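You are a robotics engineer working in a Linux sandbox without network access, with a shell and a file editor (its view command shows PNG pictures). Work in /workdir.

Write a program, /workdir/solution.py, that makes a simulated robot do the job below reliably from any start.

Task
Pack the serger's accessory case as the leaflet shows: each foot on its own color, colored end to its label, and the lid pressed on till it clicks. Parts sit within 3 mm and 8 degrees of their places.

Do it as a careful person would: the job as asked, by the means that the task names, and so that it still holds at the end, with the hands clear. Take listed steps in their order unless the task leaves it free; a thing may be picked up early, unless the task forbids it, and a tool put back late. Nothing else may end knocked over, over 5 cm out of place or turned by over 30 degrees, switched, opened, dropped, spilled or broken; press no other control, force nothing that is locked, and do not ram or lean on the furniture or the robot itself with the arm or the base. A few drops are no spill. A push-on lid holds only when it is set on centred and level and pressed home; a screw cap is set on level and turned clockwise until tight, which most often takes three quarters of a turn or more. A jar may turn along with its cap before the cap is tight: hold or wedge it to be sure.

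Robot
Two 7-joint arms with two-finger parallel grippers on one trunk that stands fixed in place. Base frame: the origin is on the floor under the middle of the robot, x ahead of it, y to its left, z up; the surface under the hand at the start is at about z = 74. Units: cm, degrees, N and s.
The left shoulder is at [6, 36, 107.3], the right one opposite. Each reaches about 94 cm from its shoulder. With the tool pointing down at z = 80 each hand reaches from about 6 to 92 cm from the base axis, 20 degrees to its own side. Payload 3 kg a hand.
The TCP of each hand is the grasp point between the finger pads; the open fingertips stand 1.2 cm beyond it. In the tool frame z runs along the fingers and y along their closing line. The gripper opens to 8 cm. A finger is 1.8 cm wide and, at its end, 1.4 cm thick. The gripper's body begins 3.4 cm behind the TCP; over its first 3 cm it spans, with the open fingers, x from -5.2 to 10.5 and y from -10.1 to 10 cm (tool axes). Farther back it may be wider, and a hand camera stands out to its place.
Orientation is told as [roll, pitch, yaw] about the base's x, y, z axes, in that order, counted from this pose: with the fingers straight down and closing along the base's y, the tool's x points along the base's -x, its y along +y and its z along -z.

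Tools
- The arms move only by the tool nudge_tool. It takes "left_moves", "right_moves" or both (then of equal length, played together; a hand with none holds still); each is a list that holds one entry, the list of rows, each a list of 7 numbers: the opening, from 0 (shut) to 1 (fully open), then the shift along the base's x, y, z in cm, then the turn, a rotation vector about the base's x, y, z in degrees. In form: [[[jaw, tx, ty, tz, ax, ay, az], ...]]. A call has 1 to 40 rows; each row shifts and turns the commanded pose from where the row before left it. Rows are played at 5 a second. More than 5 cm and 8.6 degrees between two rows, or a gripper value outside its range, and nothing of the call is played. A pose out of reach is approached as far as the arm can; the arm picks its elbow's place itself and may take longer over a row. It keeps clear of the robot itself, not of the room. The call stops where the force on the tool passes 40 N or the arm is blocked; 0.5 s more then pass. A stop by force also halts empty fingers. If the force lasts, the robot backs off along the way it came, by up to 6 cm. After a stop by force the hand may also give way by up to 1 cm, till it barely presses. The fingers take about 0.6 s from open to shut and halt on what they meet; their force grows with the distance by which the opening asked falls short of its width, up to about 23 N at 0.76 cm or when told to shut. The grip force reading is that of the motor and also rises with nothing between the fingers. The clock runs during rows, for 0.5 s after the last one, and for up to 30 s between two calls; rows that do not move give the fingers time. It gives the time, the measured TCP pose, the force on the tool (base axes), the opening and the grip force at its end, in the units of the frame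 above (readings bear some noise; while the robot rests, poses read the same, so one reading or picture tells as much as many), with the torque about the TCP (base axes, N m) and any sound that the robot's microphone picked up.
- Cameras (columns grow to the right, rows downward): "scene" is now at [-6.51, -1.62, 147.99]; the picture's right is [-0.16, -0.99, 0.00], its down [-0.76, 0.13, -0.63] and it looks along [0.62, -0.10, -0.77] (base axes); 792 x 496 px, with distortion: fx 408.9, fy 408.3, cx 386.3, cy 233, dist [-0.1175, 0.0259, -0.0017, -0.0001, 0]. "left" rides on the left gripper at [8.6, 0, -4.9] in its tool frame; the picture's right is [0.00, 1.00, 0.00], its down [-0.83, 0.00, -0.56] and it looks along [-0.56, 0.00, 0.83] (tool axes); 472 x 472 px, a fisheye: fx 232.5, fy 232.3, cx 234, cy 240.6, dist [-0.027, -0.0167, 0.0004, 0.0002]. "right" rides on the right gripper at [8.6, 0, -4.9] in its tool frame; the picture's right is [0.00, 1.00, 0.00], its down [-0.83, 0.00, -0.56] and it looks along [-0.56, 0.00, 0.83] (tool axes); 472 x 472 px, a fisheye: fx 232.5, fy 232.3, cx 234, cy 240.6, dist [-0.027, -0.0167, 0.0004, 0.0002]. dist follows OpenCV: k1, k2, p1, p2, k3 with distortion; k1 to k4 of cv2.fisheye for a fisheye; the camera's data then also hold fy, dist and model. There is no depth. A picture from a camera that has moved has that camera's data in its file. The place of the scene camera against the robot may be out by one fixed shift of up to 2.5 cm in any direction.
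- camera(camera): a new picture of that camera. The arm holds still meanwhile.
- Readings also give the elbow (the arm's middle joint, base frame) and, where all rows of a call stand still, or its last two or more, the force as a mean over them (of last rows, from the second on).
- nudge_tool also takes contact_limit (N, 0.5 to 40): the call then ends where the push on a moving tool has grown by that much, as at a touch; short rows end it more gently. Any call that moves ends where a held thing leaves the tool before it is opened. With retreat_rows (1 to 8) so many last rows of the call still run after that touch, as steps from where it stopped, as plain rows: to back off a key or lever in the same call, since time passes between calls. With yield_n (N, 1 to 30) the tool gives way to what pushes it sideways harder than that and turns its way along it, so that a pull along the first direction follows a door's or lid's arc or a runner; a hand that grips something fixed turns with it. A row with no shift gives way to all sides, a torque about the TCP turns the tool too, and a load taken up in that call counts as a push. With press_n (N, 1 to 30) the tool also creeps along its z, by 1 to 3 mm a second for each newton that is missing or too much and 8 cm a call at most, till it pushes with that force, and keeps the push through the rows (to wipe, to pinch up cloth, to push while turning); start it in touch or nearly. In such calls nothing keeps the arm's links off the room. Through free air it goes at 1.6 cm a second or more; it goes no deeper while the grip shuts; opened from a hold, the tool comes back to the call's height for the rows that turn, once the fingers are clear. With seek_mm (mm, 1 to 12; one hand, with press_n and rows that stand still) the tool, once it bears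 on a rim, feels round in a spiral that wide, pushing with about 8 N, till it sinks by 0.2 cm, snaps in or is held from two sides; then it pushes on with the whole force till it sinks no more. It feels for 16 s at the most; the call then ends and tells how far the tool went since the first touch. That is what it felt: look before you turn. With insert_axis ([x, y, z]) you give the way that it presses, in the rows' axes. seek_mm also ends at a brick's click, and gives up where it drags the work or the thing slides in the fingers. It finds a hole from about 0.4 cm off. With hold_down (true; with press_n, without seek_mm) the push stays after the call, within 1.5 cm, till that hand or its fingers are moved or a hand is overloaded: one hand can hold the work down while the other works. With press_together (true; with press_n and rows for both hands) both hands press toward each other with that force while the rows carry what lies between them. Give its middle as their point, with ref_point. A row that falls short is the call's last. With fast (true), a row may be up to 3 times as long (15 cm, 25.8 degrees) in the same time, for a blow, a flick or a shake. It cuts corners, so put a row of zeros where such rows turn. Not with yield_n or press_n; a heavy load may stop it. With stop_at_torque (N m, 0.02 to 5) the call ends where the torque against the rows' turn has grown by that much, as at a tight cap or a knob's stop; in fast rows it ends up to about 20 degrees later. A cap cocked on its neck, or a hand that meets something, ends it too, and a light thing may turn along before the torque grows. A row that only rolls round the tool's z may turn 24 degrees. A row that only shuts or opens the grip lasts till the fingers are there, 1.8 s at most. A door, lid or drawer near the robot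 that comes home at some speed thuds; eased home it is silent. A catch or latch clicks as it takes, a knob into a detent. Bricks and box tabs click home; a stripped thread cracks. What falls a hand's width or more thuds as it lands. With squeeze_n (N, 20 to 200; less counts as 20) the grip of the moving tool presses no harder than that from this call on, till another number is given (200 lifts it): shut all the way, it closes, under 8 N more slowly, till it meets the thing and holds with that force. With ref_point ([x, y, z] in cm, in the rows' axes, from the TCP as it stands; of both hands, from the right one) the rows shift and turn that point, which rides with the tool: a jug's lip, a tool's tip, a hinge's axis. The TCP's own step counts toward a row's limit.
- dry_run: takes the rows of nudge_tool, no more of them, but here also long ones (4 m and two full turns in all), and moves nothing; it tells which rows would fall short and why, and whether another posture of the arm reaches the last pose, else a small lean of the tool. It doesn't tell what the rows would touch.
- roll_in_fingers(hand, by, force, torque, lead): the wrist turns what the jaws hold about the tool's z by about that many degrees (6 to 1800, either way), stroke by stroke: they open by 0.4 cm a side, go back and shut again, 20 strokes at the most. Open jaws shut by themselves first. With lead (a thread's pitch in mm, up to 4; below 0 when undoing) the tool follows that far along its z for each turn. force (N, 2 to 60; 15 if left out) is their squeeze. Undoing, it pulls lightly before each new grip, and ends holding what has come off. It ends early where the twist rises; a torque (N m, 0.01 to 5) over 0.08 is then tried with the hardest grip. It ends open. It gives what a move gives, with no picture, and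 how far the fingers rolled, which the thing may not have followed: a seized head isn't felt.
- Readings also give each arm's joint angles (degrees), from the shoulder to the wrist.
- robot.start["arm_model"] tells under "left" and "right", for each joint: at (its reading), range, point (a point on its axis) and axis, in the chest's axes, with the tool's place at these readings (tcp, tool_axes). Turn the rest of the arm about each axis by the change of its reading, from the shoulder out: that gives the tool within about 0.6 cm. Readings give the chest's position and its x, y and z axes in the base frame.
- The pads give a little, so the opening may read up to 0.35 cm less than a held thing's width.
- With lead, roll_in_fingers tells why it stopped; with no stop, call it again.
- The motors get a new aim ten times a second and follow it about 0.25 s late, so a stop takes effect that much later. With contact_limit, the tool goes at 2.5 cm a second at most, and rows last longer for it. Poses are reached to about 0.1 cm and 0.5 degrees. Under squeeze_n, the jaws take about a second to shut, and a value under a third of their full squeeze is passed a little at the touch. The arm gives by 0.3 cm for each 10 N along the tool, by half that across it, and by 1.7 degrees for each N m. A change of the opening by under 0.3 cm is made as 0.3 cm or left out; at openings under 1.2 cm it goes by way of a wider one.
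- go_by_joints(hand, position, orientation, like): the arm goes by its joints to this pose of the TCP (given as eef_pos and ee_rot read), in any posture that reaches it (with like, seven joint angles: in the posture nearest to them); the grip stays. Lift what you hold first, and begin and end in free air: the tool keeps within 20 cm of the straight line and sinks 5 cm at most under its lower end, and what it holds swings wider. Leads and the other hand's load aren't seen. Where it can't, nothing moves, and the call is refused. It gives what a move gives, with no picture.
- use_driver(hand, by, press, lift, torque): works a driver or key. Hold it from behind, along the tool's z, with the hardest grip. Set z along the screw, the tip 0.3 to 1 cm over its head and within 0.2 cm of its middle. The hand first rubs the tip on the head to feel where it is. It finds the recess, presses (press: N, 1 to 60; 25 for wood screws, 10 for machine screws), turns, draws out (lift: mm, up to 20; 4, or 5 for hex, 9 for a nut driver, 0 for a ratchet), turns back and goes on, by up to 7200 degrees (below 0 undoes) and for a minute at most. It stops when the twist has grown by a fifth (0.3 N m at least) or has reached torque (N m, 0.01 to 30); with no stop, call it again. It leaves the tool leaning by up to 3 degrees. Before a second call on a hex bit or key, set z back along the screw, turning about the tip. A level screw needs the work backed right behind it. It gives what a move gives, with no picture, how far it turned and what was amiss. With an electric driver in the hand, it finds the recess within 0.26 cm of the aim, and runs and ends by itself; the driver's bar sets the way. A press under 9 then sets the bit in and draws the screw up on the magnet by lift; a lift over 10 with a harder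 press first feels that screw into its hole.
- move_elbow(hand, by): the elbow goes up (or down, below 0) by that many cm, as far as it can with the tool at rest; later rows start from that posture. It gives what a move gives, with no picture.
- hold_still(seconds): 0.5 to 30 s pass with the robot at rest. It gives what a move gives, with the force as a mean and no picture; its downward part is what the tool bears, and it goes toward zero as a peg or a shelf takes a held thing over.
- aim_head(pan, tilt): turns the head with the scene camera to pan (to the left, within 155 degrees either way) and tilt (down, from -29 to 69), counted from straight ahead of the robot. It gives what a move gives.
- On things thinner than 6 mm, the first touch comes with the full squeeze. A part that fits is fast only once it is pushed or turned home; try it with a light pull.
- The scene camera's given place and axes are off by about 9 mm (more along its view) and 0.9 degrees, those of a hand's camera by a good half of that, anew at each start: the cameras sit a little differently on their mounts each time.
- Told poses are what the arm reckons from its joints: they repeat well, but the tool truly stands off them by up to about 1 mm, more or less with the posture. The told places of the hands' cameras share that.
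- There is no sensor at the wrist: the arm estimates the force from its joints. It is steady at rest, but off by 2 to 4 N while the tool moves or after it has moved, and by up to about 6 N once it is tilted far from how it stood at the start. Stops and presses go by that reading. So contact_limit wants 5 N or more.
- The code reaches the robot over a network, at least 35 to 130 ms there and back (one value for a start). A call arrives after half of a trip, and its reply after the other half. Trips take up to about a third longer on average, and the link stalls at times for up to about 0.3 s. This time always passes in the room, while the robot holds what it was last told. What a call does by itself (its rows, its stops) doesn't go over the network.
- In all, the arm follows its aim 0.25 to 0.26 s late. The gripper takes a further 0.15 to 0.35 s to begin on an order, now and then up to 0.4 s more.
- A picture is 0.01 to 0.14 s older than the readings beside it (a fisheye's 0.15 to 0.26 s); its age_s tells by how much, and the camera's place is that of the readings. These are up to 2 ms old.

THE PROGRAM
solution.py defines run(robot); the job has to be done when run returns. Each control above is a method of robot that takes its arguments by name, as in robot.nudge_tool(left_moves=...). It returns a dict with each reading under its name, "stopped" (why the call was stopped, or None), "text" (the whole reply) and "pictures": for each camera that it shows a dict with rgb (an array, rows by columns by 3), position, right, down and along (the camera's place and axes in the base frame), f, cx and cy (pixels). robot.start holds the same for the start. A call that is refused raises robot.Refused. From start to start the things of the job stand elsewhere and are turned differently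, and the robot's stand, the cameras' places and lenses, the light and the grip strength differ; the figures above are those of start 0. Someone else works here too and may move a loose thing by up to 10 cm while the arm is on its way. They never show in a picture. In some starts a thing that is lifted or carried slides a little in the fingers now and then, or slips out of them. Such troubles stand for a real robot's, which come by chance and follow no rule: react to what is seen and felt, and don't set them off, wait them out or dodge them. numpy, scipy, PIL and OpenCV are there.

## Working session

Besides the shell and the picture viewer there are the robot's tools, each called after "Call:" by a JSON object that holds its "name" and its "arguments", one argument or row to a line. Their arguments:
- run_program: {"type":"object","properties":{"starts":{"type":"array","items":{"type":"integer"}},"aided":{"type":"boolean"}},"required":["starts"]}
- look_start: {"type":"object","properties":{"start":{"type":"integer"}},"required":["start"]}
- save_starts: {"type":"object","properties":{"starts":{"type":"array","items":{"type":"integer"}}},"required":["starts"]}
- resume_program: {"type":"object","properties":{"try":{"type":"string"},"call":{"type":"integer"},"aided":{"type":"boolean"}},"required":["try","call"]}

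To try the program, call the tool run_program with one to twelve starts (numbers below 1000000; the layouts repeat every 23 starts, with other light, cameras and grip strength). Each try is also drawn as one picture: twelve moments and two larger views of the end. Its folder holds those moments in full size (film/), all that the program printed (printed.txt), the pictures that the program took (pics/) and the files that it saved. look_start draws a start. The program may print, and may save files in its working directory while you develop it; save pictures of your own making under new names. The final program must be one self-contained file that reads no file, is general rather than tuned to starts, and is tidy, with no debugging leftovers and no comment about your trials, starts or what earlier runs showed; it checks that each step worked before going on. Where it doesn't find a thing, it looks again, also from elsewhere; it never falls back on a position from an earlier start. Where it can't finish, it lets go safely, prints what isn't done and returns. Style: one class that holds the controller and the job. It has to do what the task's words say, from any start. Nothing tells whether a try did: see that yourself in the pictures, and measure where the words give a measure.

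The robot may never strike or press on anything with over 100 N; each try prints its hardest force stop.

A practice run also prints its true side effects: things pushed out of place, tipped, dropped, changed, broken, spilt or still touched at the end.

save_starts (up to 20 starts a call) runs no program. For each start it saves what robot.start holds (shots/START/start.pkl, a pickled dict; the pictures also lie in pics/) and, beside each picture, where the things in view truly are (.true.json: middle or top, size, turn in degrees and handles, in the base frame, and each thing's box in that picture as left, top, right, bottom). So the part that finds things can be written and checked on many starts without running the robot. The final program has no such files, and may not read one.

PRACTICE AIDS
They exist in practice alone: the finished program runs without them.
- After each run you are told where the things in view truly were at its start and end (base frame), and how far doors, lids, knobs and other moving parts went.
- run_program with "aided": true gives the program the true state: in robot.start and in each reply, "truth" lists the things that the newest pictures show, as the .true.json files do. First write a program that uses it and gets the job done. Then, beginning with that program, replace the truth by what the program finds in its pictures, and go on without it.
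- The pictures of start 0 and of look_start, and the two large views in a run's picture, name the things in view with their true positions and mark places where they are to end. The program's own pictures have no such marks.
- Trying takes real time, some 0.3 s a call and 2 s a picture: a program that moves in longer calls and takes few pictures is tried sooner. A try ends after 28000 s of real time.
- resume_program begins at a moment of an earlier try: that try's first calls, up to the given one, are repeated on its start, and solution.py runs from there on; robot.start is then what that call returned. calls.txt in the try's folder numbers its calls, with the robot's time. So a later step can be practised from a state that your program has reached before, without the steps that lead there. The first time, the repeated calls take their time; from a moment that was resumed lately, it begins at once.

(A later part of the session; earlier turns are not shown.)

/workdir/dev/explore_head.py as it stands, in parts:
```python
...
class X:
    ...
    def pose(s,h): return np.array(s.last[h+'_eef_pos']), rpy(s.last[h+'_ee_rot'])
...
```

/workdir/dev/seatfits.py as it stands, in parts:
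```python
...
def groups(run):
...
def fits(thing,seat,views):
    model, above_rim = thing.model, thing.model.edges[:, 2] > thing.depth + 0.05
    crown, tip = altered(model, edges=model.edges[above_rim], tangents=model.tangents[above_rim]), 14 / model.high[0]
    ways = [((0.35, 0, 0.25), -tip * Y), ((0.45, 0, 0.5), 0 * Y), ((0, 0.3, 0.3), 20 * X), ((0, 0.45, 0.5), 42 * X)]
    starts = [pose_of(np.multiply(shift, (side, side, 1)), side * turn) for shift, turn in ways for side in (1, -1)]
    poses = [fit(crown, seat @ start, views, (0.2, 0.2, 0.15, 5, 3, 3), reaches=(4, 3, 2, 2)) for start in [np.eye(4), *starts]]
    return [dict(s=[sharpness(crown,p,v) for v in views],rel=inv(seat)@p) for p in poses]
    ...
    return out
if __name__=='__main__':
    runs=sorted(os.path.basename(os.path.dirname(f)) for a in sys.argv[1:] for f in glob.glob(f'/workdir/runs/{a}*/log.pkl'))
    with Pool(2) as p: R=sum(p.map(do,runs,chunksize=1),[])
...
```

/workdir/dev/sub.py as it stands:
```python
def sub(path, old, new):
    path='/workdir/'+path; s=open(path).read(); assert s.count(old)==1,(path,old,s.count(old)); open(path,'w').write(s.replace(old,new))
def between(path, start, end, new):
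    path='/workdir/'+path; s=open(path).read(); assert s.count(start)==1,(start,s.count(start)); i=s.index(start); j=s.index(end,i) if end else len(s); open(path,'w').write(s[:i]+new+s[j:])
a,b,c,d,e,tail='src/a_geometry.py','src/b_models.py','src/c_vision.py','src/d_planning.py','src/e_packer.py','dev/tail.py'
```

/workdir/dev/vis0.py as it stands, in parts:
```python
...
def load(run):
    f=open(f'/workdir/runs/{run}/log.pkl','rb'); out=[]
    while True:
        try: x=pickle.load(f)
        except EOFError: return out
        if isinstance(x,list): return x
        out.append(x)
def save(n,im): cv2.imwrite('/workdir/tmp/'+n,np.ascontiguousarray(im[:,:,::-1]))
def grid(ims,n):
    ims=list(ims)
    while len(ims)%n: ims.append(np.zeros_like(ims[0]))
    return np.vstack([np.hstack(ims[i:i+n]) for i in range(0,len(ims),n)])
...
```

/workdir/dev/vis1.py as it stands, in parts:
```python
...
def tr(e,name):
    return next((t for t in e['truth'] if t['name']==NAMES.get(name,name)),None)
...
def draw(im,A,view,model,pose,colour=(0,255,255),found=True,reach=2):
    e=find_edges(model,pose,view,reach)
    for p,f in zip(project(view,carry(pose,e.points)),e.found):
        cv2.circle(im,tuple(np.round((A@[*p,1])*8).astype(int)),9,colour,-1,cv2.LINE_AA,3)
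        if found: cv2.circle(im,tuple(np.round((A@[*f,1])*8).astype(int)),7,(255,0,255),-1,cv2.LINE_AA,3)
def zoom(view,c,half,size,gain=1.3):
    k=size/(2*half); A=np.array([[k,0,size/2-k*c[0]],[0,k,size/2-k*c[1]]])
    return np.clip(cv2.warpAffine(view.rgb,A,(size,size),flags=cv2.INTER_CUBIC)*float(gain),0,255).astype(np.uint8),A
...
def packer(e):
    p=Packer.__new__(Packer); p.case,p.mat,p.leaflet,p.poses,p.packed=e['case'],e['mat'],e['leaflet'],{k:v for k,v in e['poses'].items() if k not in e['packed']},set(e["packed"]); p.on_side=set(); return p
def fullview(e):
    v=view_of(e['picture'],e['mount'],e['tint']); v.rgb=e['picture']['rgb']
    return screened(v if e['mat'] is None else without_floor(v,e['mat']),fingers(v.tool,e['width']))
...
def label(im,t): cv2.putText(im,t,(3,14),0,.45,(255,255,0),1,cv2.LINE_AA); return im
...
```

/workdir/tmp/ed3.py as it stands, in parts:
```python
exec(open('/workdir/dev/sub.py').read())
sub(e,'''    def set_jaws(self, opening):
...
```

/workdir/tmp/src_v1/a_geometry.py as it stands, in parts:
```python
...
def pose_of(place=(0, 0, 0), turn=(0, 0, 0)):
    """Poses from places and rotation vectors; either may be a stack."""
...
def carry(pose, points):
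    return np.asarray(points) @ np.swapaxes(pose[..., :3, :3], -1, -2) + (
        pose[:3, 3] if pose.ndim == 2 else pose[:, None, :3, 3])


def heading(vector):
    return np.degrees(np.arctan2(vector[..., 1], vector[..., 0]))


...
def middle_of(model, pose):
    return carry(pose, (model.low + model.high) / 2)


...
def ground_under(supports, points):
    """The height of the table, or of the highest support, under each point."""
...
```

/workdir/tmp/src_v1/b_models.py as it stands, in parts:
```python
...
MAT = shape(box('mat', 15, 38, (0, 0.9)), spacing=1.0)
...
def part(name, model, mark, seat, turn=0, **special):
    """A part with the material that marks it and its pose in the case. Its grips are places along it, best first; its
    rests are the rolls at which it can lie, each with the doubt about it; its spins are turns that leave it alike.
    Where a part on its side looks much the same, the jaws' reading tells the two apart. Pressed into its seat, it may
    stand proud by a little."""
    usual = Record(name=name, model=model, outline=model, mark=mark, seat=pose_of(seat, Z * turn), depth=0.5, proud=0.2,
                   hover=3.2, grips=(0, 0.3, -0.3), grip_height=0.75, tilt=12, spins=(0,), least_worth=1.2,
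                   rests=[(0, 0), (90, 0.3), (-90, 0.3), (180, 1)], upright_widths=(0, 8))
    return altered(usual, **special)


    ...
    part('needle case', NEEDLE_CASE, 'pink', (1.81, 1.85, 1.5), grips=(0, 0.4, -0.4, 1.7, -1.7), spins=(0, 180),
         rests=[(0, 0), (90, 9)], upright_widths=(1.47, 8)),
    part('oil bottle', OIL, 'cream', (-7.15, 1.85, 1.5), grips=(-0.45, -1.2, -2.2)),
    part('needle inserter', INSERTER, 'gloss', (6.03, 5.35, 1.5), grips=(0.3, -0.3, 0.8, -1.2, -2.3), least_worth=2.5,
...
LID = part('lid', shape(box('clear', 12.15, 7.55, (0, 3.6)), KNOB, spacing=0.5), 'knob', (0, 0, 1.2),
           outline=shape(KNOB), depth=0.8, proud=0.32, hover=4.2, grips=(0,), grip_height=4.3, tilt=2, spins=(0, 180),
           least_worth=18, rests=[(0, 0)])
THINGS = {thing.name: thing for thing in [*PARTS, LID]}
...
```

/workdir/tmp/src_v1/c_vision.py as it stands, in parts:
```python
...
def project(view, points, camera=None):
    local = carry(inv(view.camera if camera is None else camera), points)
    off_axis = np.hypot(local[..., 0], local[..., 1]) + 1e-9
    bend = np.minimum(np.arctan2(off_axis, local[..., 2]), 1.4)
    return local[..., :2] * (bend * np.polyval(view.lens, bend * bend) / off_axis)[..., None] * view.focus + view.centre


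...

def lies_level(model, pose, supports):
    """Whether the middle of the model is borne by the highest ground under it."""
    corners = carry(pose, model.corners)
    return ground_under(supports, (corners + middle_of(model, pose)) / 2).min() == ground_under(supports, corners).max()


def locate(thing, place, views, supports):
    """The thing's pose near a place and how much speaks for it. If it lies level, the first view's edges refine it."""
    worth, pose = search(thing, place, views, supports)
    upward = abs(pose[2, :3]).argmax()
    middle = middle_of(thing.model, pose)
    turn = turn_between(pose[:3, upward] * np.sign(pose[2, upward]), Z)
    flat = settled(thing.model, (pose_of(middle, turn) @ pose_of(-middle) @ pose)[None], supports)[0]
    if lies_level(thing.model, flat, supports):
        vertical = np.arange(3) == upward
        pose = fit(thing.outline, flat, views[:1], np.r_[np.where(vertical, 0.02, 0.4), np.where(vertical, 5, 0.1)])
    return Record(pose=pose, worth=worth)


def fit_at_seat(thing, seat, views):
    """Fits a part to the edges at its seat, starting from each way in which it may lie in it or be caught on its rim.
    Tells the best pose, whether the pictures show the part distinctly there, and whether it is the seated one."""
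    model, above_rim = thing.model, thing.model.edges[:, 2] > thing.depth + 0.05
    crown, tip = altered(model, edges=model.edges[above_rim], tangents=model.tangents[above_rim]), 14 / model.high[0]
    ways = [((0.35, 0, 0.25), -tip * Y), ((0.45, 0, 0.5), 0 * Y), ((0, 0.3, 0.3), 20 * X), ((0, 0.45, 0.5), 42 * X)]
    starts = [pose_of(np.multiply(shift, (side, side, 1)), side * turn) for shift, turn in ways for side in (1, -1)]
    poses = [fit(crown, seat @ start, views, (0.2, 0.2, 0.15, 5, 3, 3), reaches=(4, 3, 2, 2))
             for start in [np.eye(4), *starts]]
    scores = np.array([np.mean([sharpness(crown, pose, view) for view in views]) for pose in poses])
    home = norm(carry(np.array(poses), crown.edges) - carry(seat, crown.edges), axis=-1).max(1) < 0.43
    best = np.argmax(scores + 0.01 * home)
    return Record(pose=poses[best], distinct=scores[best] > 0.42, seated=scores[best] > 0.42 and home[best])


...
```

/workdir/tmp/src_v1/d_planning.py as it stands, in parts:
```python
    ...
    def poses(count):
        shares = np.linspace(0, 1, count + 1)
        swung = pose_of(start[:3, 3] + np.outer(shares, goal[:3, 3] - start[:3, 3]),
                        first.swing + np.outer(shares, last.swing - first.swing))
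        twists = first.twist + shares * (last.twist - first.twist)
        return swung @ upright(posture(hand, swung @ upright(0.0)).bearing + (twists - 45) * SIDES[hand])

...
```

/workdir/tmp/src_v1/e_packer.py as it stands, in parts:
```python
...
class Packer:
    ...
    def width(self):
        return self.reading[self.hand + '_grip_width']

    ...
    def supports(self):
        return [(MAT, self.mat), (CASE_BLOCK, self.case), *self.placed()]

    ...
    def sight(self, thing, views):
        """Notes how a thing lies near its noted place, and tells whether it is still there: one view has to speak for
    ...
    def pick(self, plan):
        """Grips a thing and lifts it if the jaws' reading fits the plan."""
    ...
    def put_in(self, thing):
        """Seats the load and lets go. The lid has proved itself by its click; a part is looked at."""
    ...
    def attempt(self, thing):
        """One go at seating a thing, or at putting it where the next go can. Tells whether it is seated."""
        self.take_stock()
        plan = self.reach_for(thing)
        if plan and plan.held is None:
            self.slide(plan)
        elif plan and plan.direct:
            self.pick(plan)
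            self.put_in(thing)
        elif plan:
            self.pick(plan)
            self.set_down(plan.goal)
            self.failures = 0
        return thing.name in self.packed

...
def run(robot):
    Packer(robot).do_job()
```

```bash
cd /workdir && cat > tmp/sf2.py <<'E'
exec(open('/workdir/tmp/sf.py').read().split("import collections")[0])
q=[0,1,2,5,10,25,50,90]
for w in ('close','inspect'):
  for n in ['foot','thimble','needle case','oil','inserter','brush']:
    G=[r for r in R if r['lab']=='good' and (r['w']=='inspect')==(w=='inspect') and n in r['n'] and r['ok']]
    print(w,'%-12s'%n,len(G),np.percentile([r['S'][r['b']] for r in G],q))
for r in R:
    if r['n']=='oil bottle' and r['lab']=='bad':
        print(r['run'],r['call'],r['w'],r['err'],'\n   S',r['S'],'\n   M',r['M'],'\n   tilt',r['tilt'], '\n   y',r['P'][:,1,3],'\n   z',r['P'][:,2,3])
E
OMP_NUM_THREADS=1 python3 tmp/sf2.py
cat > tmp/ov.py <<'E'
exec(open('/workdir/dev/vis1.py').read())
L=load('036_start1005'); ims=[]
th=THINGS['oil bottle']
for e in L:
    if e['call'] in (337,339,342,357,359,482,484):
        v=fullview(e); t=tr(e,'oil bottle'); print(e['call'],e['where'],t['centre'],t['yaw'],t['tilt'],t['size'] if 'size' in t else '')
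        im,A=zoom(v,project(v,np.array([t['centre']]))[0],70,330,1.2)
        if e['call']>350: draw(im,A,v,th.model,e['case']@th.seat,found=False)
        else: draw(im,A,v,MAT,e['mat'],found=False)
        ims.append(label(im,str(e['call'])))
save('ov.png',grid(ims,4))
E
OMP_NUM_THREADS=1 python3 tmp/ov.py
```

```text
close foot         358 [0.45 0.47 0.47 0.49 0.5  0.52 0.55 0.6 ]
close thimble      61 [0.45 0.47 0.49 0.5  0.52 0.59 0.67 0.74]
close needle case  60 [0.61 0.62 0.63 0.65 0.68 0.72 0.75 0.78]
close oil          61 [0.54 0.55 0.57 0.58 0.59 0.6  0.62 0.66]
close inserter     54 [0.48 0.48 0.48 0.49 0.5  0.54 0.56 0.62]
close brush        56 [0.5  0.51 0.51 0.51 0.53 0.54 0.56 0.62]
inspect foot         413 [0.43 0.45 0.46 0.49 0.51 0.53 0.56 0.6 ]
inspect thimble      61 [0.43 0.43 0.44 0.45 0.49 0.55 0.59 0.7 ]
inspect needle case  68 [0.66 0.67 0.68 0.68 0.69 0.71 0.74 0.78]
inspect oil          77 [0.51 0.52 0.52 0.54 0.55 0.59 0.61 0.68]
inspect inserter     64 [0.47 0.48 0.49 0.51 0.52 0.54 0.58 0.64]
inspect brush        73 [0.54 0.54 0.55 0.57 0.58 0.6  0.62 0.68]
017_start7 646 check_seat [0.32 0.05 0.35 7.  ] 
   S [0.36 0.59 0.38 0.52 0.38 0.36 0.31 0.25 0.25] 
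   M [0.37 0.89 0.67 0.83 0.92 0.65 0.72 1.42 1.47] 
   tilt [ 4.4   7.53  5.62  7.98  8.76 11.6  20.84 49.25 47.8 ] 
   y [ 0.2  -0.   -0.06 -0.13 -0.2   0.06 -0.4   0.52 -0.47] 
   z [-0.1   0.4   0.24  0.52  0.49  0.31  0.27  0.55  0.58]
019_start16 362 put_in [-0.11  0.34  0.25 16.  ] 
   S [0.4  0.31 0.38 0.38 0.36 0.41 0.29 0.36 0.35] 
   M [0.11 0.68 0.67 0.86 0.63 0.64 0.68 1.46 1.31] 
   tilt [ 0.13 10.19  7.02  3.89  1.53 19.9  17.85 54.27 39.8 ] 
   y [ 0.05 -0.23  0.02  0.14 -0.05  0.3  -0.27  0.61 -0.35] 
   z [-0.02  0.36  0.23  0.3   0.5   0.14  0.23  0.57  0.49]
019_start16 366 look_at_seat [-0.11  0.34  0.25 16.  ] 
   S [0.6  0.38 0.62 0.4  0.29 0.39 0.37 0.35 0.34] 
   M [0.53 0.75 0.55 0.72 0.84 0.72 0.74 1.46 1.21] 
   tilt [13.66  9.6  13.85 10.17  2.62 27.78 17.02 53.02 33.96] 
   y [ 0.41  0.21  0.42  0.29 -0.02  0.56 -0.14  0.63 -0.23] 
   z [0.2  0.36 0.21 0.25 0.56 0.03 0.22 0.58 0.44]
034_start108 501 put_in [ 0.    0.42  0.25 17.  ] 
   S [0.4  0.35 0.44 0.37 0.37 0.45 0.3  0.36 0.32] 
   M [0.18 0.59 0.63 0.77 0.95 0.6  0.68 1.39 1.32] 
   tilt [ 1.89  8.21  8.8   1.45  1.97 20.25 21.25 51.6  36.74] 
   y [ 0.02 -0.16 -0.13  0.07  0.01  0.36 -0.36  0.59 -0.26] 
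   z [0.06 0.37 0.24 0.45 0.56 0.19 0.29 0.52 0.53]
034_start108 505 look_at_seat [ 0.    0.42  0.25 17.  ] 
   S [0.41 0.39 0.41 0.35 0.33 0.42 0.35 0.32 0.3 ] 
   M [0.53 0.49 0.5  0.75 1.04 0.52 0.78 1.38 1.05] 
   tilt [13.87  6.04  9.2   3.42  7.58 17.34 26.39 53.29 40.84] 
   y [ 0.43 -0.16  0.28  0.11 -0.16  0.31 -0.39  0.68 -0.55] 
   z [0.08 0.28 0.24 0.37 0.64 0.15 0.26 0.53 0.26]
034_start78 392 look_at_seat [-0.08  0.25  0.35 90.  ] 
   S [0.32 0.36 0.32 0.34 0.33 0.3  0.36 0.29 0.32] 
   M [0.4  0.71 0.59 1.1  0.92 1.13 0.91 1.69 1.49] 
   tilt [ 1.49  4.77  4.33  7.57  5.15 19.6  16.47 45.54 42.96] 
   y [-0.01  0.01 -0.11 -0.05 -0.01  0.17 -0.28  0.42 -0.38] 
   z [0.32 0.4  0.41 0.56 0.66 0.54 0.57 0.63 0.65]
034_start78 400 look_at_seat [-0.08  0.25  0.35 90.  ] 
   S [0.32 0.35 0.34 0.35 0.35 0.3  0.31 0.34 0.31] 
   M [0.46 0.57 0.64 1.07 0.94 0.74 0.72 1.56 1.46] 
   tilt [ 3.07  4.12  5.38  7.04  6.06 17.76 18.06 43.67 43.22] 
   y [-0.05 -0.06 -0.09 -0.01 -0.04  0.23 -0.23  0.55 -0.4 ] 
   z [0.34 0.39 0.43 0.55 0.63 0.37 0.31 0.71 0.63]
036_start1005 359 put_in [-0.11  0.34  0.25 17.  ] 
   S [0.47 0.37 0.4  0.38 0.41 0.47 0.35 0.4  0.33] 
   M [0.16 0.69 0.69 0.79 0.71 0.69 0.66 1.46 1.22] 
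   tilt [ 2.68  9.05  9.65  3.65  3.35 23.08 16.77 52.3  37.33] 
   y [ 0.13 -0.19 -0.16  0.12  0.1   0.43 -0.17  0.57 -0.32] 
   z [0.03 0.32 0.18 0.39 0.43 0.25 0.21 0.58 0.44]
036_start1005 433 inspect [-0.11  0.34  0.25 17.  ] 
   S [0.36 0.37 0.46 0.36 0.42 0.39 0.41 0.34 0.29] 
   M [0.37 0.87 0.63 0.9  0.97 0.63 0.71 1.43 1.31] 
   tilt [ 5.35 10.43  6.95  6.86  8.4  18.58 17.06 49.8  40.91] 
   y [-0.03  0.15  0.16 -0.14  0.18  0.23 -0.15  0.6  -0.44] 
   z [-0.17  0.28  0.44  0.6   0.51  0.22  0.3   0.62  0.53]
036_start1005 437 look_at_seat [-0.11  0.34  0.25 17.  ] 
   S [0.44 0.43 0.51 0.35 0.38 0.43 0.46 0.37 0.39] 
   M [0.34 0.35 0.66 0.92 0.87 0.7  0.45 1.4  1.23] 
   tilt [ 7.73  8.87 11.29  3.86 10.32 20.24 12.57 54.01 35.93] 
   y [-0.15 -0.19  0.37 -0.07  0.33  0.37 -0.26  0.7  -0.33] 
   z [0.16 0.16 0.38 0.47 0.44 0.31 0.18 0.56 0.5 ]
036_start1005 445 look_at_seat [-0.11  0.34  0.25 17.  ] 
   S [0.39 0.43 0.47 0.48 0.43 0.44 0.44 0.37 0.35] 
   M [0.28 0.65 0.64 0.75 0.96 0.68 0.78 1.42 1.48] 
   tilt [ 0.46  6.92  8.32  9.96 14.85 21.89 15.98 49.31 42.19] 
   y [ 0.05  0.12  0.31  0.33  0.44  0.35 -0.2   0.72 -0.42] 
   z [-0.06  0.24  0.32  0.45  0.48  0.2   0.42  0.72  0.68]
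036_start1005 449 look_at_seat [-0.11  0.34  0.25 17.  ] 
   S [0.35 0.37 0.46 0.4  0.45 0.42 0.41 0.39 0.34] 
   M [0.29 0.77 0.56 0.67 1.07 0.63 0.53 1.39 1.14] 
   tilt [ 4.26  5.95  4.49  3.81  6.88 16.56 13.7  46.87 33.22] 
   y [ 0.2  -0.04  0.12  0.13  0.15  0.18 -0.14  0.6  -0.25] 
   z [-0.08  0.43  0.35  0.45  0.54  0.23  0.2   0.64  0.36]
337 ['approach', 'reach_for', 'attempt'] [71.6, 29.6, 75.2] 178.0 30 [6.7, 2.4, 1.7]
339 ['approach', 'reach_for', 'attempt'] [71.6, 29.6, 75.2] 178.0 30 [6.7, 2.4, 1.7]
342 ['approach', 'reach_for', 'attempt'] [71.6, 29.6, 75.2] 178.0 30 [6.7, 2.4, 1.7]
357 ['put_in', 'attempt', 'persist'] [62.5, -1.6, 77.5] -81.0 17 [6.7, 2.4, 1.7]
359 ['put_in', 'attempt', 'persist'] [62.5, -1.6, 77.5] -81.0 17 [6.7, 2.4, 1.7]
482 ['put_in', 'attempt', 'persist'] [62.3, -1.8, 77.2] -81.0 0 [6.7, 2.4, 1.7]
484 ['put_in', 'attempt', 'persist'] [62.3, -1.8, 77.2] -81.0 0 [6.7, 2.4, 1.7]
```

View /workdir/tmp/ov.png

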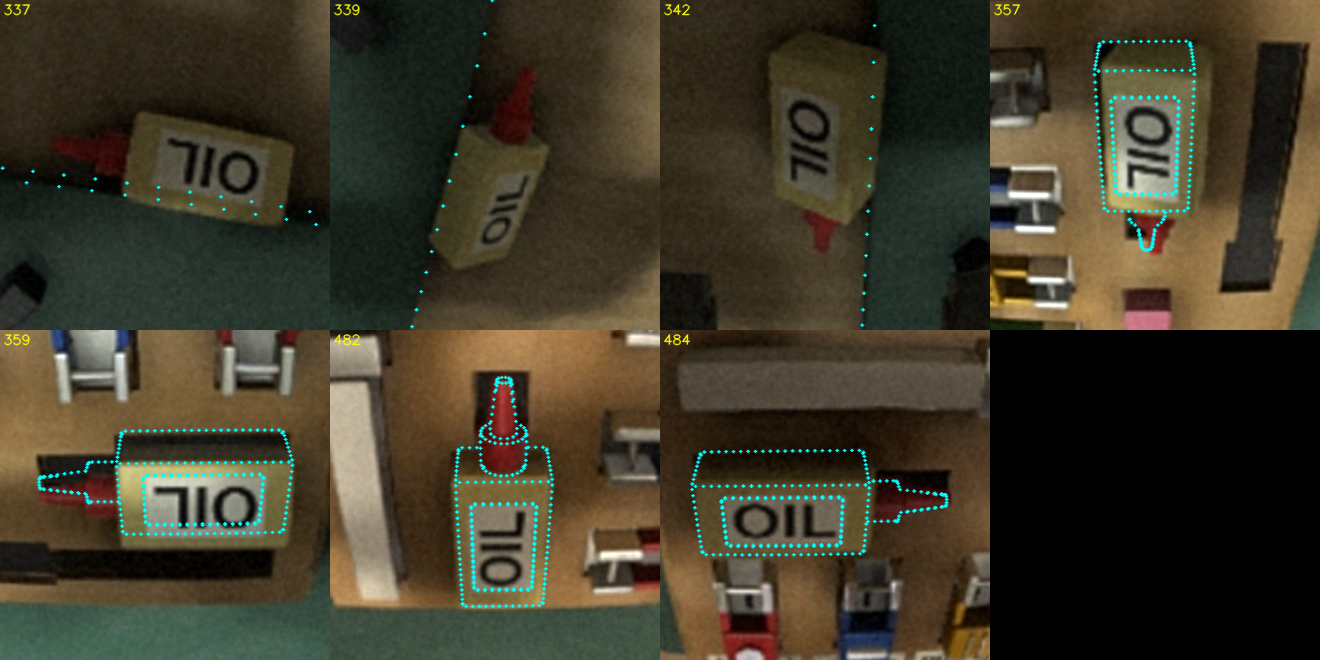

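```bash
cd /workdir && cat > tmp/lean.py <<'E'
exec(open('/workdir/dev/vis1.py').read())
import os
from multiprocessing import Pool
def approaches(L):
    out=[];i=0
    while i<len(L)-1:
        a,b=L[i],L[i+1]
        if a['where'][0]=='approach' and b['where'][0]=='approach' and a['thing']==b['thing'] and a['hand']==b['hand'] and b['call']-a['call']<=4: out.append((a,b)); i+=2
        else: i+=1
    return out
_search=search
def do(run):
    global search
    out=[]
    for a,b in approaches(load(run)):
        th=THINGS[a['thing']]; t=tr(b,th.name); ta=tr(a,th.name)
        if not t or not ta or th is LID or norm(np.subtract(t['centre'],ta['centre']))>.3: continue
        p=packer(a); pose=p.poses[th.name]
        ring=carry(pose_of(t['centre'],Z*heading(pose[:3,0])),[(x*(th.model.high[0]+1),y*(th.model.high[1]+1),0) for x in (-1,0,1) for y in (-1,0,1)])
        if np.ptp(ground_under(p.supports(),ring))==0 and t['tilt']%90<3: continue
        got=[]
        search=lambda *x:(got.append(_search(*x)),got[-1])[1]
        ok=p.sight(th,[fullview(a),fullview(b)])
        if not ok: continue
        s=got[-1][1]; r=p.poses[th.name]
        off=lambda q:np.degrees(np.arccos(abs(q[2,:3]).max()))
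        out.append('%s %d %-15s true %3d search %3.0f result %3.0f'%(run[:3]+run[9:],b['call'],th.name,t['tilt'],off(s),off(r)))
    return out
if __name__=='__main__':
    runs=sorted(os.path.basename(os.path.dirname(f)) for a in sys.argv[1:] for f in glob.glob(f'/workdir/runs/{a}*/log.pkl'))
    with Pool(2) as p: R=sum(p.map(do,runs,chunksize=1),[])
    open('/workdir/tmp/lean.txt','w').write('\n'.join(R)); print(len(R))
E
export OMP_NUM_THREADS=1; time python3 tmp/lean.py 019 021 023 030 034 036; python3 - <<'E'
import re,numpy as np
R=[(l,*map(float,re.search(r'true +(\d+) search +(\d+) result +(\d+)',l).groups())) for l in open('/workdir/tmp/lean.txt').read().split('\n')]
flat=[r for r in R if min(r[1]%90,90-r[1]%90)<3]
print(len(flat),np.percentile([r[2] for r in flat],[50,75,90,95,100]),sum(r[3]>1 for r in flat))
for r in R:
    if r not in flat and r[3]<1 or r in flat and r[2]>10: print(r[0])
print('kept',sum(r not in flat and r[3]>1 for r in R))
E
```

```text
300
209 [ 5.  8. 10. 11. 19.] 41
01912 139 elastic foot    true   0 search  14 result   0
01916 339 oil bottle      true  30 search  24 result   0
0199 315 thimble         true  96 search   5 result   0
0199 332 thimble         true  96 search   6 result   0
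0199 456 looper brush    true   0 search  11 result   0
02146 92 elastic foot    true   0 search  14 result   0
02156 184 ruffle foot     true   0 search  11 result   0
02165 108 elastic foot    true  17 search   9 result   0
02350 2767 piping foot     true 180 search  19 result   0
02353 421 thimble         true  96 search   5 result   0
02353 463 thimble         true  96 search   6 result   0
02355 308 thimble         true  96 search   4 result   0
02355 326 thimble         true  96 search   6 result   0
02355 344 thimble         true  96 search   3 result   0
02355 446 thimble         true  96 search   5 result   0
02355 464 thimble         true  96 search   4 result   0
02355 687 looper brush    true   0 search  15 result   0
02358 968 looper brush    true  90 search  13 result  13
02358 1824 piping foot     true 180 search  11 result   0
02361 468 needle case     true   6 search   0 result   0
02368 472 needle inserter true   0 search  13 result   0
03073 340 thimble         true  96 search   4 result   0
03078 933 thimble         true  96 search   4 result   0
03078 963 thimble         true  96 search   3 result   0
03078 1544 looper brush    true   0 search  12 result   0
03081 188 elastic foot    true   0 search  15 result   0
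034101 291 thimble         true  96 search   5 result   0
034101 309 thimble         true  96 search   3 result   0
034101 441 looper brush    true   0 search  13 result   0
034104 317 beading foot    true   0 search  11 result   0
034108 478 oil bottle      true  29 search  24 result   0
034108 510 oil bottle      true  17 search   2 result   0
03478 257 thimble         true  96 search   6 result   0
03478 277 thimble         true  96 search   6 result   0
03478 543 looper brush    true   0 search  13 result   0
0361005 339 oil bottle      true  30 search  24 result   0
kept 69
real	3m28.660s
user	6m43.901s
sys	0m4.603s
```

```bash
cd /workdir && python3 - <<'E'
exec(open('/workdir/dev/sub.py').read())
between(c,'def lies_level','def locate','''def lies_level(model, pose, supports, margin):
    """Whether the middle of the model is borne by the highest ground under it and within a margin round it."""
    inner = (carry(pose, model.corners) + middle_of(model, pose)) / 2
    outer = carry(pose, model.corners + margin * np.sign(2 * model.corners - model.low - model.high))
    return ground_under(supports, inner).min() == ground_under(supports, outer).max()


''')
sub(c,'''    """The thing's pose near a place and how much speaks for it. If it lies level, the first view's edges refine it."""''',
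'''    """The thing's pose near a place and how much speaks for it. If it lies level, the first view's edges refine it.
    A thing that looks clearly tilted is taken to lean on any step beside it."""''')
sub(c,"if lies_level(thing.model, flat, supports):","if lies_level(thing.model, flat, supports, margin=0.5 * (norm(turn) > 15)):")
sub(c,"""    ways = [((0.35, 0, 0.25), -tip * Y), ((0.45, 0, 0.5), 0 * Y), ((0, 0.3, 0.3), 20 * X), ((0, 0.45, 0.5), 42 * X)]
""","""    ways = [((0.35, 0, 0.25), -tip * Y), ((0.45, 0, 0.5), 0 * Y),
            ((0, 0.3, 0.3), 20 * X), ((0, 0.55, 0.25), 16 * X), ((0, 0.45, 0.5), 42 * X)]
""")
sub(c,"""    return Record(pose=poses[best], distinct=scores[best] > 0.42, seated=scores[best] > 0.42 and home[best])""",
"""    distinct = scores[best] > thing.least_sharpness
    return Record(pose=poses[best], distinct=distinct, seated=distinct and home[best])""")
sub(b,"""                   rests=[(0, 0), (90, 0.3), (-90, 0.3), (180, 1)], upright_widths=(0, 8))""",
"""                   least_sharpness=0.42, rests=[(0, 0), (90, 0.3), (-90, 0.3), (180, 1)], upright_widths=(0, 8))""")
sub(b,"rests=[(0, 0), (90, 9)], upright_widths=(1.47, 8)),","least_sharpness=0.52, rests=[(0, 0), (90, 9)], upright_widths=(1.47, 8)),")
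sub(b,"grips=(-0.45, -1.2, -2.2)),","grips=(-0.45, -1.2, -2.2), least_sharpness=0.5),")
sub(e,"""            self.pick(plan)
            self.put_in(thing)
""","""            self.pick(plan)
            if self.width() > plan.width + 0.25:
                raise RuntimeError('it sits askew in the fingers')
            self.put_in(thing)
""")
E
sed -i 's/ways = \[.*/ways = [((0.35, 0, 0.25), -tip * Y), ((0.45, 0, 0.5), 0 * Y), ((0, 0.3, 0.3), 20 * X), ((0, 0.55, 0.25), 16 * X), ((0, 0.45, 0.5), 42 * X)]/' dev/seatfits.py
cp tmp/seatfits.pkl tmp/seatfits_v1.pkl
export OMP_NUM_THREADS=1; (python3 dev/seatfits.py 017 019 021 030 034 036 > tmp/seatfits.out 2>&1 &) ; sed -n 165,185p runs/035_start1000/calls.txt | cut -c1-160; cat > solution.py <<'E'
def run(robot):
    print(robot.start['stopped'])
E
```

```text
165 312.8 s nudge_tool
166 315.9 s nudge_tool
167 317.8 s nudge_tool
168 318.8 s nudge_tool
169 320.6 s nudge_tool
170 323.9 s nudge_tool
171 323.9 s camera
172 330.0 s nudge_tool
173 330.1 s camera
174 333.8 s nudge_tool
175 333.9 s camera
176 335.5 s dry_run
177 339.1 s nudge_tool
178 339.2 s camera
179 342.9 s nudge_tool
180 343.0 s camera
181 344.6 s dry_run
182 348.2 s nudge_tool
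183 348.3 s camera
184 350.4 s dry_run
185 351.4 s nudge_tool
```

Call:
{"name": "resume_program", "arguments": {
  "try": "035_start1000",
  "call": 200
}}

```text
start 1000: the program ran to its end; ended at 376 s after 0 calls; force stops 0; side effects: none; picture: runs/040_start1000/film.png
truly, at the start (base frame, cm): accessory case middle [61.0, -4.0, 75.9], turned -90.0 degrees; blind hem foot middle [58.7, 20.0, 75.6], turned 167.0 degrees; elastic foot middle [68.2, 16.1, 75.6], turned 28.0 degrees; piping foot middle [66.0, 24.6, 75.6], turned 82.0 degrees; beading foot middle [77.6, 21.8, 75.7], turned -57.0 degrees; ruffle foot middle [53.3, 28.8, 75.7], turned -136.0 degrees; cording foot middle [77.3, 33.0, 75.7], turned 152.0 degrees; oil bottle middle [43.0, 27.2, 74.8], turned -122.0 degrees; needle case middle [75.7, 6.0, 75.6], turned -95.0 degrees; thimble middle [80.2, 13.3, 76.0], turned 159.0 degrees; looper brush middle [78.6, -12.5, 75.6], turned 125.0 degrees; needle inserter middle [58.4, 40.7, 74.7], turned -9.0 degrees; accessory case lid middle [58.0, -32.1, 77.7], turned 108.0 degrees; accessory board middle [66.2, -4.0, 74.4], turned -90.0 degrees
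truly, at the end (base frame, cm): accessory case middle [61.0, -4.0, 75.9], turned -90.0 degrees; blind hem foot middle [58.0, 5.4, 77.1], turned -90.0 degrees; elastic foot middle [58.1, 1.7, 77.1], turned -89.0 degrees; piping foot middle [58.1, -2.2, 77.1], turned -90.0 degrees; ruffle foot middle [53.3, 28.8, 75.7], turned -136.0 degrees; cording foot middle [64.0, 27.9, 75.7], turned -91.0 degrees; looper brush middle [78.6, -12.5, 75.6], turned 125.0 degrees; needle inserter middle [58.4, 40.7, 74.7], turned -9.0 degrees; accessory case lid middle [58.0, -32.1, 77.7], turned 108.0 degrees; accessory board middle [66.2, -4.0, 74.4], turned -90.0 degrees; teal t-shirt middle [64.7, -57.1, 76.8], its own corners (two of the hem, then the upper outer ends) [[58.4, -55.3, 74.2], [61.3, -64.0, 74.2], [64.3, -66.7, 74.1], [60.3, -48.9, 74.1]], the middle of its top edge [74.7, -59.2, 74.2], 20% lying open; accessory case leaflet middle [94.2, -8.7, 87.3], turned -89.0 degrees
None
```

```bash
cd /workdir; python3 - <<'E'
L=[l.split() for l in open('/workdir/runs/035_start1000/calls.txt') if l[0].isdigit()]
s=''
for a,b in zip(L[199:371],L[200:372]):
    s+='%s%s:%.1f '%(b[0],b[3][0] if b[3]!='nudge_tool' else '',float(b[1])-float(a[1])) if b[3]!='camera' else 'C '
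print(s)
E
```

```text
201d:0.7 202:3.5 C 204:3.7 C 206d:1.5 207:4.0 C 209d:1.9 210:1.0 211:3.2 212:1.4 213:1.0 214:4.0 C 216:2.3 217:1.8 218:1.8 219:1.7 220:1.5 221:1.1 222:1.4 C 224:3.7 C 226d:0.9 227:3.1 C 229:3.7 C 231d:1.7 232:3.8 C 234d:2.2 235:0.9 236:3.2 237:1.7 238:1.0 239:3.8 C 241:2.3 242:1.8 243:1.8 244:1.7 245:1.2 246:1.0 247:1.4 C 249:3.7 C 251d:1.0 252:2.6 C 254:3.7 C 256d:0.7 257:1.8 C 259d:0.8 260:1.0 261:3.2 262:1.3 263:1.0 264:3.8 C 266:2.4 267:1.7 268:1.8 269:1.8 270:1.2 271:1.0 272:1.3 C 274:3.7 C 276d:1.0 277:2.5 C 279:3.7 C 281d:0.8 282:3.6 C 284d:1.2 285:0.9 286:3.2 287:1.2 288:1.1 289:3.0 C 291:2.5 292:1.8 293:1.7 294:1.8 295:1.0 296:1.0 297:1.6 C 299:3.7 C 301d:1.3 302:5.0 C 304:3.8 C 306d:2.0 307:4.4 C 309d:2.7 310:1.0 311:3.1 312:1.7 313:1.0 314:3.8 C 316:2.5 317:1.8 318:1.9 319:1.8 320:1.6 321:1.0 322:1.3 C 324:3.9 C 326d:1.2 327:6.1 C 329:3.7 C 331d:1.6 332:3.7 C 334d:2.1 335:1.1 336:3.2 337:1.2 338:1.0 339:4.6 C 341:2.6 342:1.8 343:0.8 344:1.1 345:1.8 346:0.8 347:1.2 348:1.8 349:1.8 350:1.7 351:1.2 352:1.0 353:1.4 C 355:3.7 C 357:4.9 358g:1.7 359d:0.1 360:4.1 C 362:3.6 C 364d:1.1 365:3.8 C 367d:1.4 368:1.0 369:3.2 370:1.2 371:0.9 372:6.0 
```

Call:
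{"name": "resume_program", "arguments": {
  "try": "035_start1000",
  "call": 330
}}

```text
start 1000: the program ran to its end; ended at 590 s after 0 calls; force stops 0; side effects: none; picture: runs/041_start1000/film.png
truly, at the start (base frame, cm): accessory case middle [61.0, -4.0, 75.9], turned -90.0 degrees; blind hem foot middle [58.7, 20.0, 75.6], turned 167.0 degrees; elastic foot middle [68.2, 16.1, 75.6], turned 28.0 degrees; piping foot middle [66.0, 24.6, 75.6], turned 82.0 degrees; beading foot middle [77.6, 21.8, 75.7], turned -57.0 degrees; ruffle foot middle [53.3, 28.8, 75.7], turned -136.0 degrees; cording foot middle [77.3, 33.0, 75.7], turned 152.0 degrees; oil bottle middle [43.0, 27.2, 74.8], turned -122.0 degrees; needle case middle [75.7, 6.0, 75.6], turned -95.0 degrees; thimble middle [80.2, 13.3, 76.0], turned 159.0 degrees; looper brush middle [78.6, -12.5, 75.6], turned 125.0 degrees; needle inserter middle [58.4, 40.7, 74.7], turned -9.0 degrees; accessory case lid middle [58.0, -32.1, 77.7], turned 108.0 degrees; accessory board middle [66.2, -4.0, 74.4], turned -90.0 degrees
truly, at the end (base frame, cm): accessory case middle [61.0, -4.0, 75.9], turned -90.0 degrees; blind hem foot middle [58.0, 5.4, 77.1], turned -90.0 degrees; elastic foot middle [58.1, 1.7, 77.1], turned -89.0 degrees; piping foot middle [58.1, -2.2, 77.1], turned -90.0 degrees; beading foot middle [77.6, 21.8, 75.7], turned -57.0 degrees; ruffle foot middle [53.3, 28.8, 75.7], turned -136.0 degrees; cording foot middle [64.0, 27.9, 75.7], turned -91.0 degrees; oil bottle middle [43.0, 27.2, 74.8], turned -122.0 degrees; needle case middle [75.7, 6.0, 75.6], turned -95.0 degrees; thimble middle [80.2, 13.3, 76.0], turned 159.0 degrees; looper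 brush middle [78.6, -12.5, 75.6], turned 125.0 degrees; needle inserter middle [58.4, 40.7, 74.7], turned -9.0 degrees; accessory case lid middle [58.0, -32.1, 77.7], turned 108.0 degrees; accessory board middle [66.2, -4.0, 74.4], turned -90.0 degrees; teal t-shirt middle [64.7, -57.1, 76.8], its own corners (two of the hem, then the upper outer ends) [[58.4, -55.3, 74.2], [61.3, -64.0, 74.2], [64.3, -66.7, 74.1], [60.3, -48.9, 74.1]], the middle of its top edge [74.7, -59.2, 74.2], 20% lying open
None
```

```bash
cd /workdir; cat solution.py; cat tmp/seatfits.out; pgrep -af seatfits; diff -r src tmp/src_v1 | head -70
```

```text
def run(robot):
    print(robot.start['stopped'])
1232
diff -r src/b_models.py tmp/src_v1/b_models.py
38c38
<                    least_sharpness=0.42, rests=[(0, 0), (90, 0.3), (-90, 0.3), (180, 1)], upright_widths=(0, 8))
---
>                    rests=[(0, 0), (90, 0.3), (-90, 0.3), (180, 1)], upright_widths=(0, 8))
60,61c60,61
<          least_sharpness=0.52, rests=[(0, 0), (90, 9)], upright_widths=(1.47, 8)),
<     part('oil bottle', OIL, 'cream', (-7.15, 1.85, 1.5), grips=(-0.45, -1.2, -2.2), least_sharpness=0.5),
---
>          rests=[(0, 0), (90, 9)], upright_widths=(1.47, 8)),
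>     part('oil bottle', OIL, 'cream', (-7.15, 1.85, 1.5), grips=(-0.45, -1.2, -2.2)),
diff -r src/c_vision.py tmp/src_v1/c_vision.py
347,351c347,350
< def lies_level(model, pose, supports, margin):
<     """Whether the middle of the model is borne by the highest ground under it and within a margin round it."""
<     inner = (carry(pose, model.corners) + middle_of(model, pose)) / 2
<     outer = carry(pose, model.corners + margin * np.sign(2 * model.corners - model.low - model.high))
<     return ground_under(supports, inner).min() == ground_under(supports, outer).max()
---
> def lies_level(model, pose, supports):
>     """Whether the middle of the model is borne by the highest ground under it."""
>     corners = carry(pose, model.corners)
>     return ground_under(supports, (corners + middle_of(model, pose)) / 2).min() == ground_under(supports, corners).max()
355,356c354
<     """The thing's pose near a place and how much speaks for it. If it lies level, the first view's edges refine it.
<     A thing that looks clearly tilted is taken to lean on any step beside it."""
---
>     """The thing's pose near a place and how much speaks for it. If it lies level, the first view's edges refine it."""
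362c360
<     if lies_level(thing.model, flat, supports, margin=0.5 * (norm(turn) > 15)):
---
>     if lies_level(thing.model, flat, supports):
373,374c371
<     ways = [((0.35, 0, 0.25), -tip * Y), ((0.45, 0, 0.5), 0 * Y),
<             ((0, 0.3, 0.3), 20 * X), ((0, 0.55, 0.25), 16 * X), ((0, 0.45, 0.5), 42 * X)]
---
>     ways = [((0.35, 0, 0.25), -tip * Y), ((0.45, 0, 0.5), 0 * Y), ((0, 0.3, 0.3), 20 * X), ((0, 0.45, 0.5), 42 * X)]
381,382c378
<     distinct = scores[best] > thing.least_sharpness
<     return Record(pose=poses[best], distinct=distinct, seated=distinct and home[best])
---
>     return Record(pose=poses[best], distinct=scores[best] > 0.42, seated=scores[best] > 0.42 and home[best])
diff -r src/e_packer.py tmp/src_v1/e_packer.py
513,514d512
<             if self.width() > plan.width + 0.25:
<                 raise RuntimeError('it sits askew in the fingers')
```

Call:
{"name": "resume_program", "arguments": {
  "try": "035_start1000",
  "call": 367
}}

```text
start 1000: the program ran to its end; ended at 653 s after 0 calls; force stops 0; side effects: none; picture: runs/042_start1000/film.png
truly, at the start (base frame, cm): accessory case middle [61.0, -4.0, 75.9], turned -90.0 degrees; blind hem foot middle [58.7, 20.0, 75.6], turned 167.0 degrees; elastic foot middle [68.2, 16.1, 75.6], turned 28.0 degrees; piping foot middle [66.0, 24.6, 75.6], turned 82.0 degrees; beading foot middle [77.6, 21.8, 75.7], turned -57.0 degrees; ruffle foot middle [53.3, 28.8, 75.7], turned -136.0 degrees; cording foot middle [77.3, 33.0, 75.7], turned 152.0 degrees; oil bottle middle [43.0, 27.2, 74.8], turned -122.0 degrees; needle case middle [75.7, 6.0, 75.6], turned -95.0 degrees; thimble middle [80.2, 13.3, 76.0], turned 159.0 degrees; looper brush middle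 [78.6, -12.5, 75.6], turned 125.0 degrees; needle inserter middle [58.4, 40.7, 74.7], turned -9.0 degrees; accessory case lid middle [58.0, -32.1, 77.7], turned 108.0 degrees; accessory board middle [66.2, -4.0, 74.4], turned -90.0 degrees
truly, at the end (base frame, cm): accessory case middle [61.0, -4.0, 75.9], turned -90.0 degrees; blind hem foot middle [58.0, 5.4, 77.1], turned -90.0 degrees; elastic foot middle [58.1, 1.7, 77.1], turned -89.0 degrees; piping foot middle [58.1, -2.2, 77.1], turned -90.0 degrees; beading foot middle [77.6, 21.8, 75.7], turned -57.0 degrees; ruffle foot middle [53.3, 28.8, 75.7], turned -136.0 degrees; cording foot middle [64.0, 27.9, 75.7], turned -91.0 degrees; oil bottle middle [43.0, 27.2, 74.8], turned -122.0 degrees; needle case middle [75.7, 6.0, 75.6], turned -95.0 degrees; thimble middle [80.2, 13.3, 76.0], turned 159.0 degrees; looper brush middle [78.6, -12.5, 75.6], turned 125.0 degrees; needle inserter middle [58.4, 40.7, 74.7], turned -9.0 degrees; accessory case lid middle [58.0, -32.1, 77.7], turned 108.0 degrees; accessory case leaflet middle [94.2, -8.7, 87.3], turned -89.0 degrees; accessory board middle [66.2, -4.0, 74.4], turned -90.0 degrees
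None
```

```bash
cd /workdir; cat > solution.py <<'E'
def run(robot):
    print(robot.start['text'][:900])
E
grep -n "!" runs/034_start{91,110}/trace.txt | cut -c1-200; grep -n -B8 -A4 "40 N\|force" runs/034_start91/trace.txt | cut -c1-200 | head -40
```

```text
runs/034_start91/trace.txt:39:      ! 93 stopped in row 5 (left hand): the force on the tool passed its limit at 40 N (the rea None []
runs/034_start91/trace.txt:252:      ! 496  snap []
runs/034_start110/trace.txt:161:      ! 334 stopped in row 1 (left hand): the force on the tool passed its limit at 40 N (the rea None []
runs/034_start110/trace.txt:235:      ! 468  snap []
31-  80   167s l choose_plan direct ax1 skew 0 pitch 10 roll 0 open 4.2/1.8 str 48.9 tw 52 -> [58.  8.] pitch 10 tw 72 (0.2s)
32-  82   172s l sight piping foot at [59.1 39.4 74.9] err [0.08 0.   0.01] dyaw -0.1 tilt 0.0/0 (1.6s)
33-  83   172s l choose_plan direct ax1 skew 0 pitch 10 roll 0 open 4.2/1.8 str 48.9 tw 52 -> [58.  8.] pitch 10 tw 72 (0.2s)
34-      shut 1.72
35-  87   181s l pick width 1.72/1.78 (0.0s)
36-  89   185s l measure_load held change [-0.   -0.03 -0.    0.   -0.    0.  ] err [ 0.04  0.09 -0.07] dyaw -0.8 tilt 0.2/0; goal [ 0.05  0.03 -0.03  0.  ]; case err [-0.13 -0.04  0.  ] dyaw 0.2 tilt
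37-  91   189s l press to 0.20: z 0.22 F 1.1 (0.0s)
38-  92   190s l press to -0.35: z 0.02 F 8.4 (0.0s)
39:      ! 93 stopped in row 5 (left hand): the force on the tool passed its limit at 40 N (the rea None []
40-  93   192s l press to -0.03: z 0.02 F 0.2 (0.0s)
41-  99   199s l check_seat piping foot True err [-0.03  0.11  0.01] dyaw -0.8 tilt 0.0/0 distinct True off  (0.2s)
42--- elastic foot failures 0
43- 100   199s l choose_plan direct ax1 skew 0 pitch 10 roll 0 open 4.2/1.8 str 42.0 tw 15 -> [58. 12.] pitch 10 tw 69 (0.1s)
```

Call:
{"name": "resume_program", "arguments": {
  "try": "035_start1000",
  "call": 370
}}

```text
start 1000: the program ran to its end; ended at 658 s after 0 calls; force stops 0; side effects: ac brush is still touched; picture: runs/043_start1000/film.png
truly, at the start (base frame, cm): accessory case middle [61.0, -4.0, 75.9], turned -90.0 degrees; blind hem foot middle [58.7, 20.0, 75.6], turned 167.0 degrees; elastic foot middle [68.2, 16.1, 75.6], turned 28.0 degrees; piping foot middle [66.0, 24.6, 75.6], turned 82.0 degrees; beading foot middle [77.6, 21.8, 75.7], turned -57.0 degrees; ruffle foot middle [53.3, 28.8, 75.7], turned -136.0 degrees; cording foot middle [77.3, 33.0, 75.7], turned 152.0 degrees; oil bottle middle [43.0, 27.2, 74.8], turned -122.0 degrees; needle case middle [75.7, 6.0, 75.6], turned -95.0 degrees; thimble middle [80.2, 13.3, 76.0], turned 159.0 degrees; looper brush middle [78.6, -12.5, 75.6], turned 125.0 degrees; needle inserter middle [58.4, 40.7, 74.7], turned -9.0 degrees; accessory case lid middle [58.0, -32.1, 77.7], turned 108.0 degrees; accessory board middle [66.2, -4.0, 74.4], turned -90.0 degrees
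truly, at the end (base frame, cm): accessory case middle [60.9, -4.0, 75.9], turned -90.0 degrees; blind hem foot middle [57.9, 5.4, 77.1], turned -90.0 degrees; elastic foot middle [57.9, 1.6, 77.1], turned -89.0 degrees; piping foot middle [58.0, -2.1, 77.1], turned -90.0 degrees; beading foot middle [58.0, -6.0, 77.2], turned -90.0 degrees; ruffle foot middle [58.0, -9.8, 77.2], turned -90.0 degrees; cording foot middle [58.0, -13.6, 77.2], turned -90.0 degrees; oil bottle middle [62.7, 3.2, 77.2], turned -90.0 degrees; needle case middle [62.8, -5.8, 77.1], turned -90.0 degrees; thimble middle [62.8, -12.6, 77.5], turned -162.0 degrees; looper brush middle [78.6, -12.5, 75.6], turned 125.0 degrees; needle inserter middle [66.3, -9.9, 77.1], turned -90.0 degrees; accessory case lid middle [58.0, -32.1, 77.7], turned 108.0 degrees; accessory board middle [66.2, -4.0, 74.4], turned -90.0 degrees; accessory case leaflet middle [94.2, -8.7, 87.3], turned -89.0 degrees
time: 657.9
left_eef_pos: [42.02, 39.92, 101.89]
left_ee_rot: [0.0, 0.1, -0.2]
left_wrist_force: [-0.1, -0.1, -1.2]
left_mean force: [-0.11, -0.1, -1.2]
left_torque: [0.05, -0.04, 0.03]
left_grip_width: 7.95
left_gripper_force: 0.0
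left_joint angles: [-3.8, -29.3, -2.4, 155.9, -1.5, 53.5, -5.2]
left_elbow: [-2.29, 35.8, 138.9]
right_eef_pos: [78.14, -11.79, 77.0]
right_ee_rot: [0.1, -19.8, -55.8]
right_wrist_force: [0.9, -0.4, -0.1]
right_mean force: [0.76, -0.37, 0.03]
right_torque: [0.01, 0.08, 0.11]
right_grip_width: 1.12
right_gripper_force: 28.4
right_joint angles: [32.3, 61.7, -15.2, 71.1, -8.8, 45.1, 87.2]
right_elbow: [33.9, -20.9, 115.3]
right joints allow a turn about the tool's z of: [50.0, -310.0]
chest position: [-0.0, -0.0, 107.29]
chest axes: [[1.0, 0.0, 0.0], [0.0, 1.0, 0.0], [0.0, 0.0, 1.0]]
head pan, tilt: [-4.8, 49.5]
stops so far: 1, the hardest at 70 N
```

```bash
cd /workdir; cat > solution.py <<'E'
def run(robot):
    print(robot.hold_still(seconds=0.5)['text'].split('\n')[-1])
E
```

```text
(no output)
```

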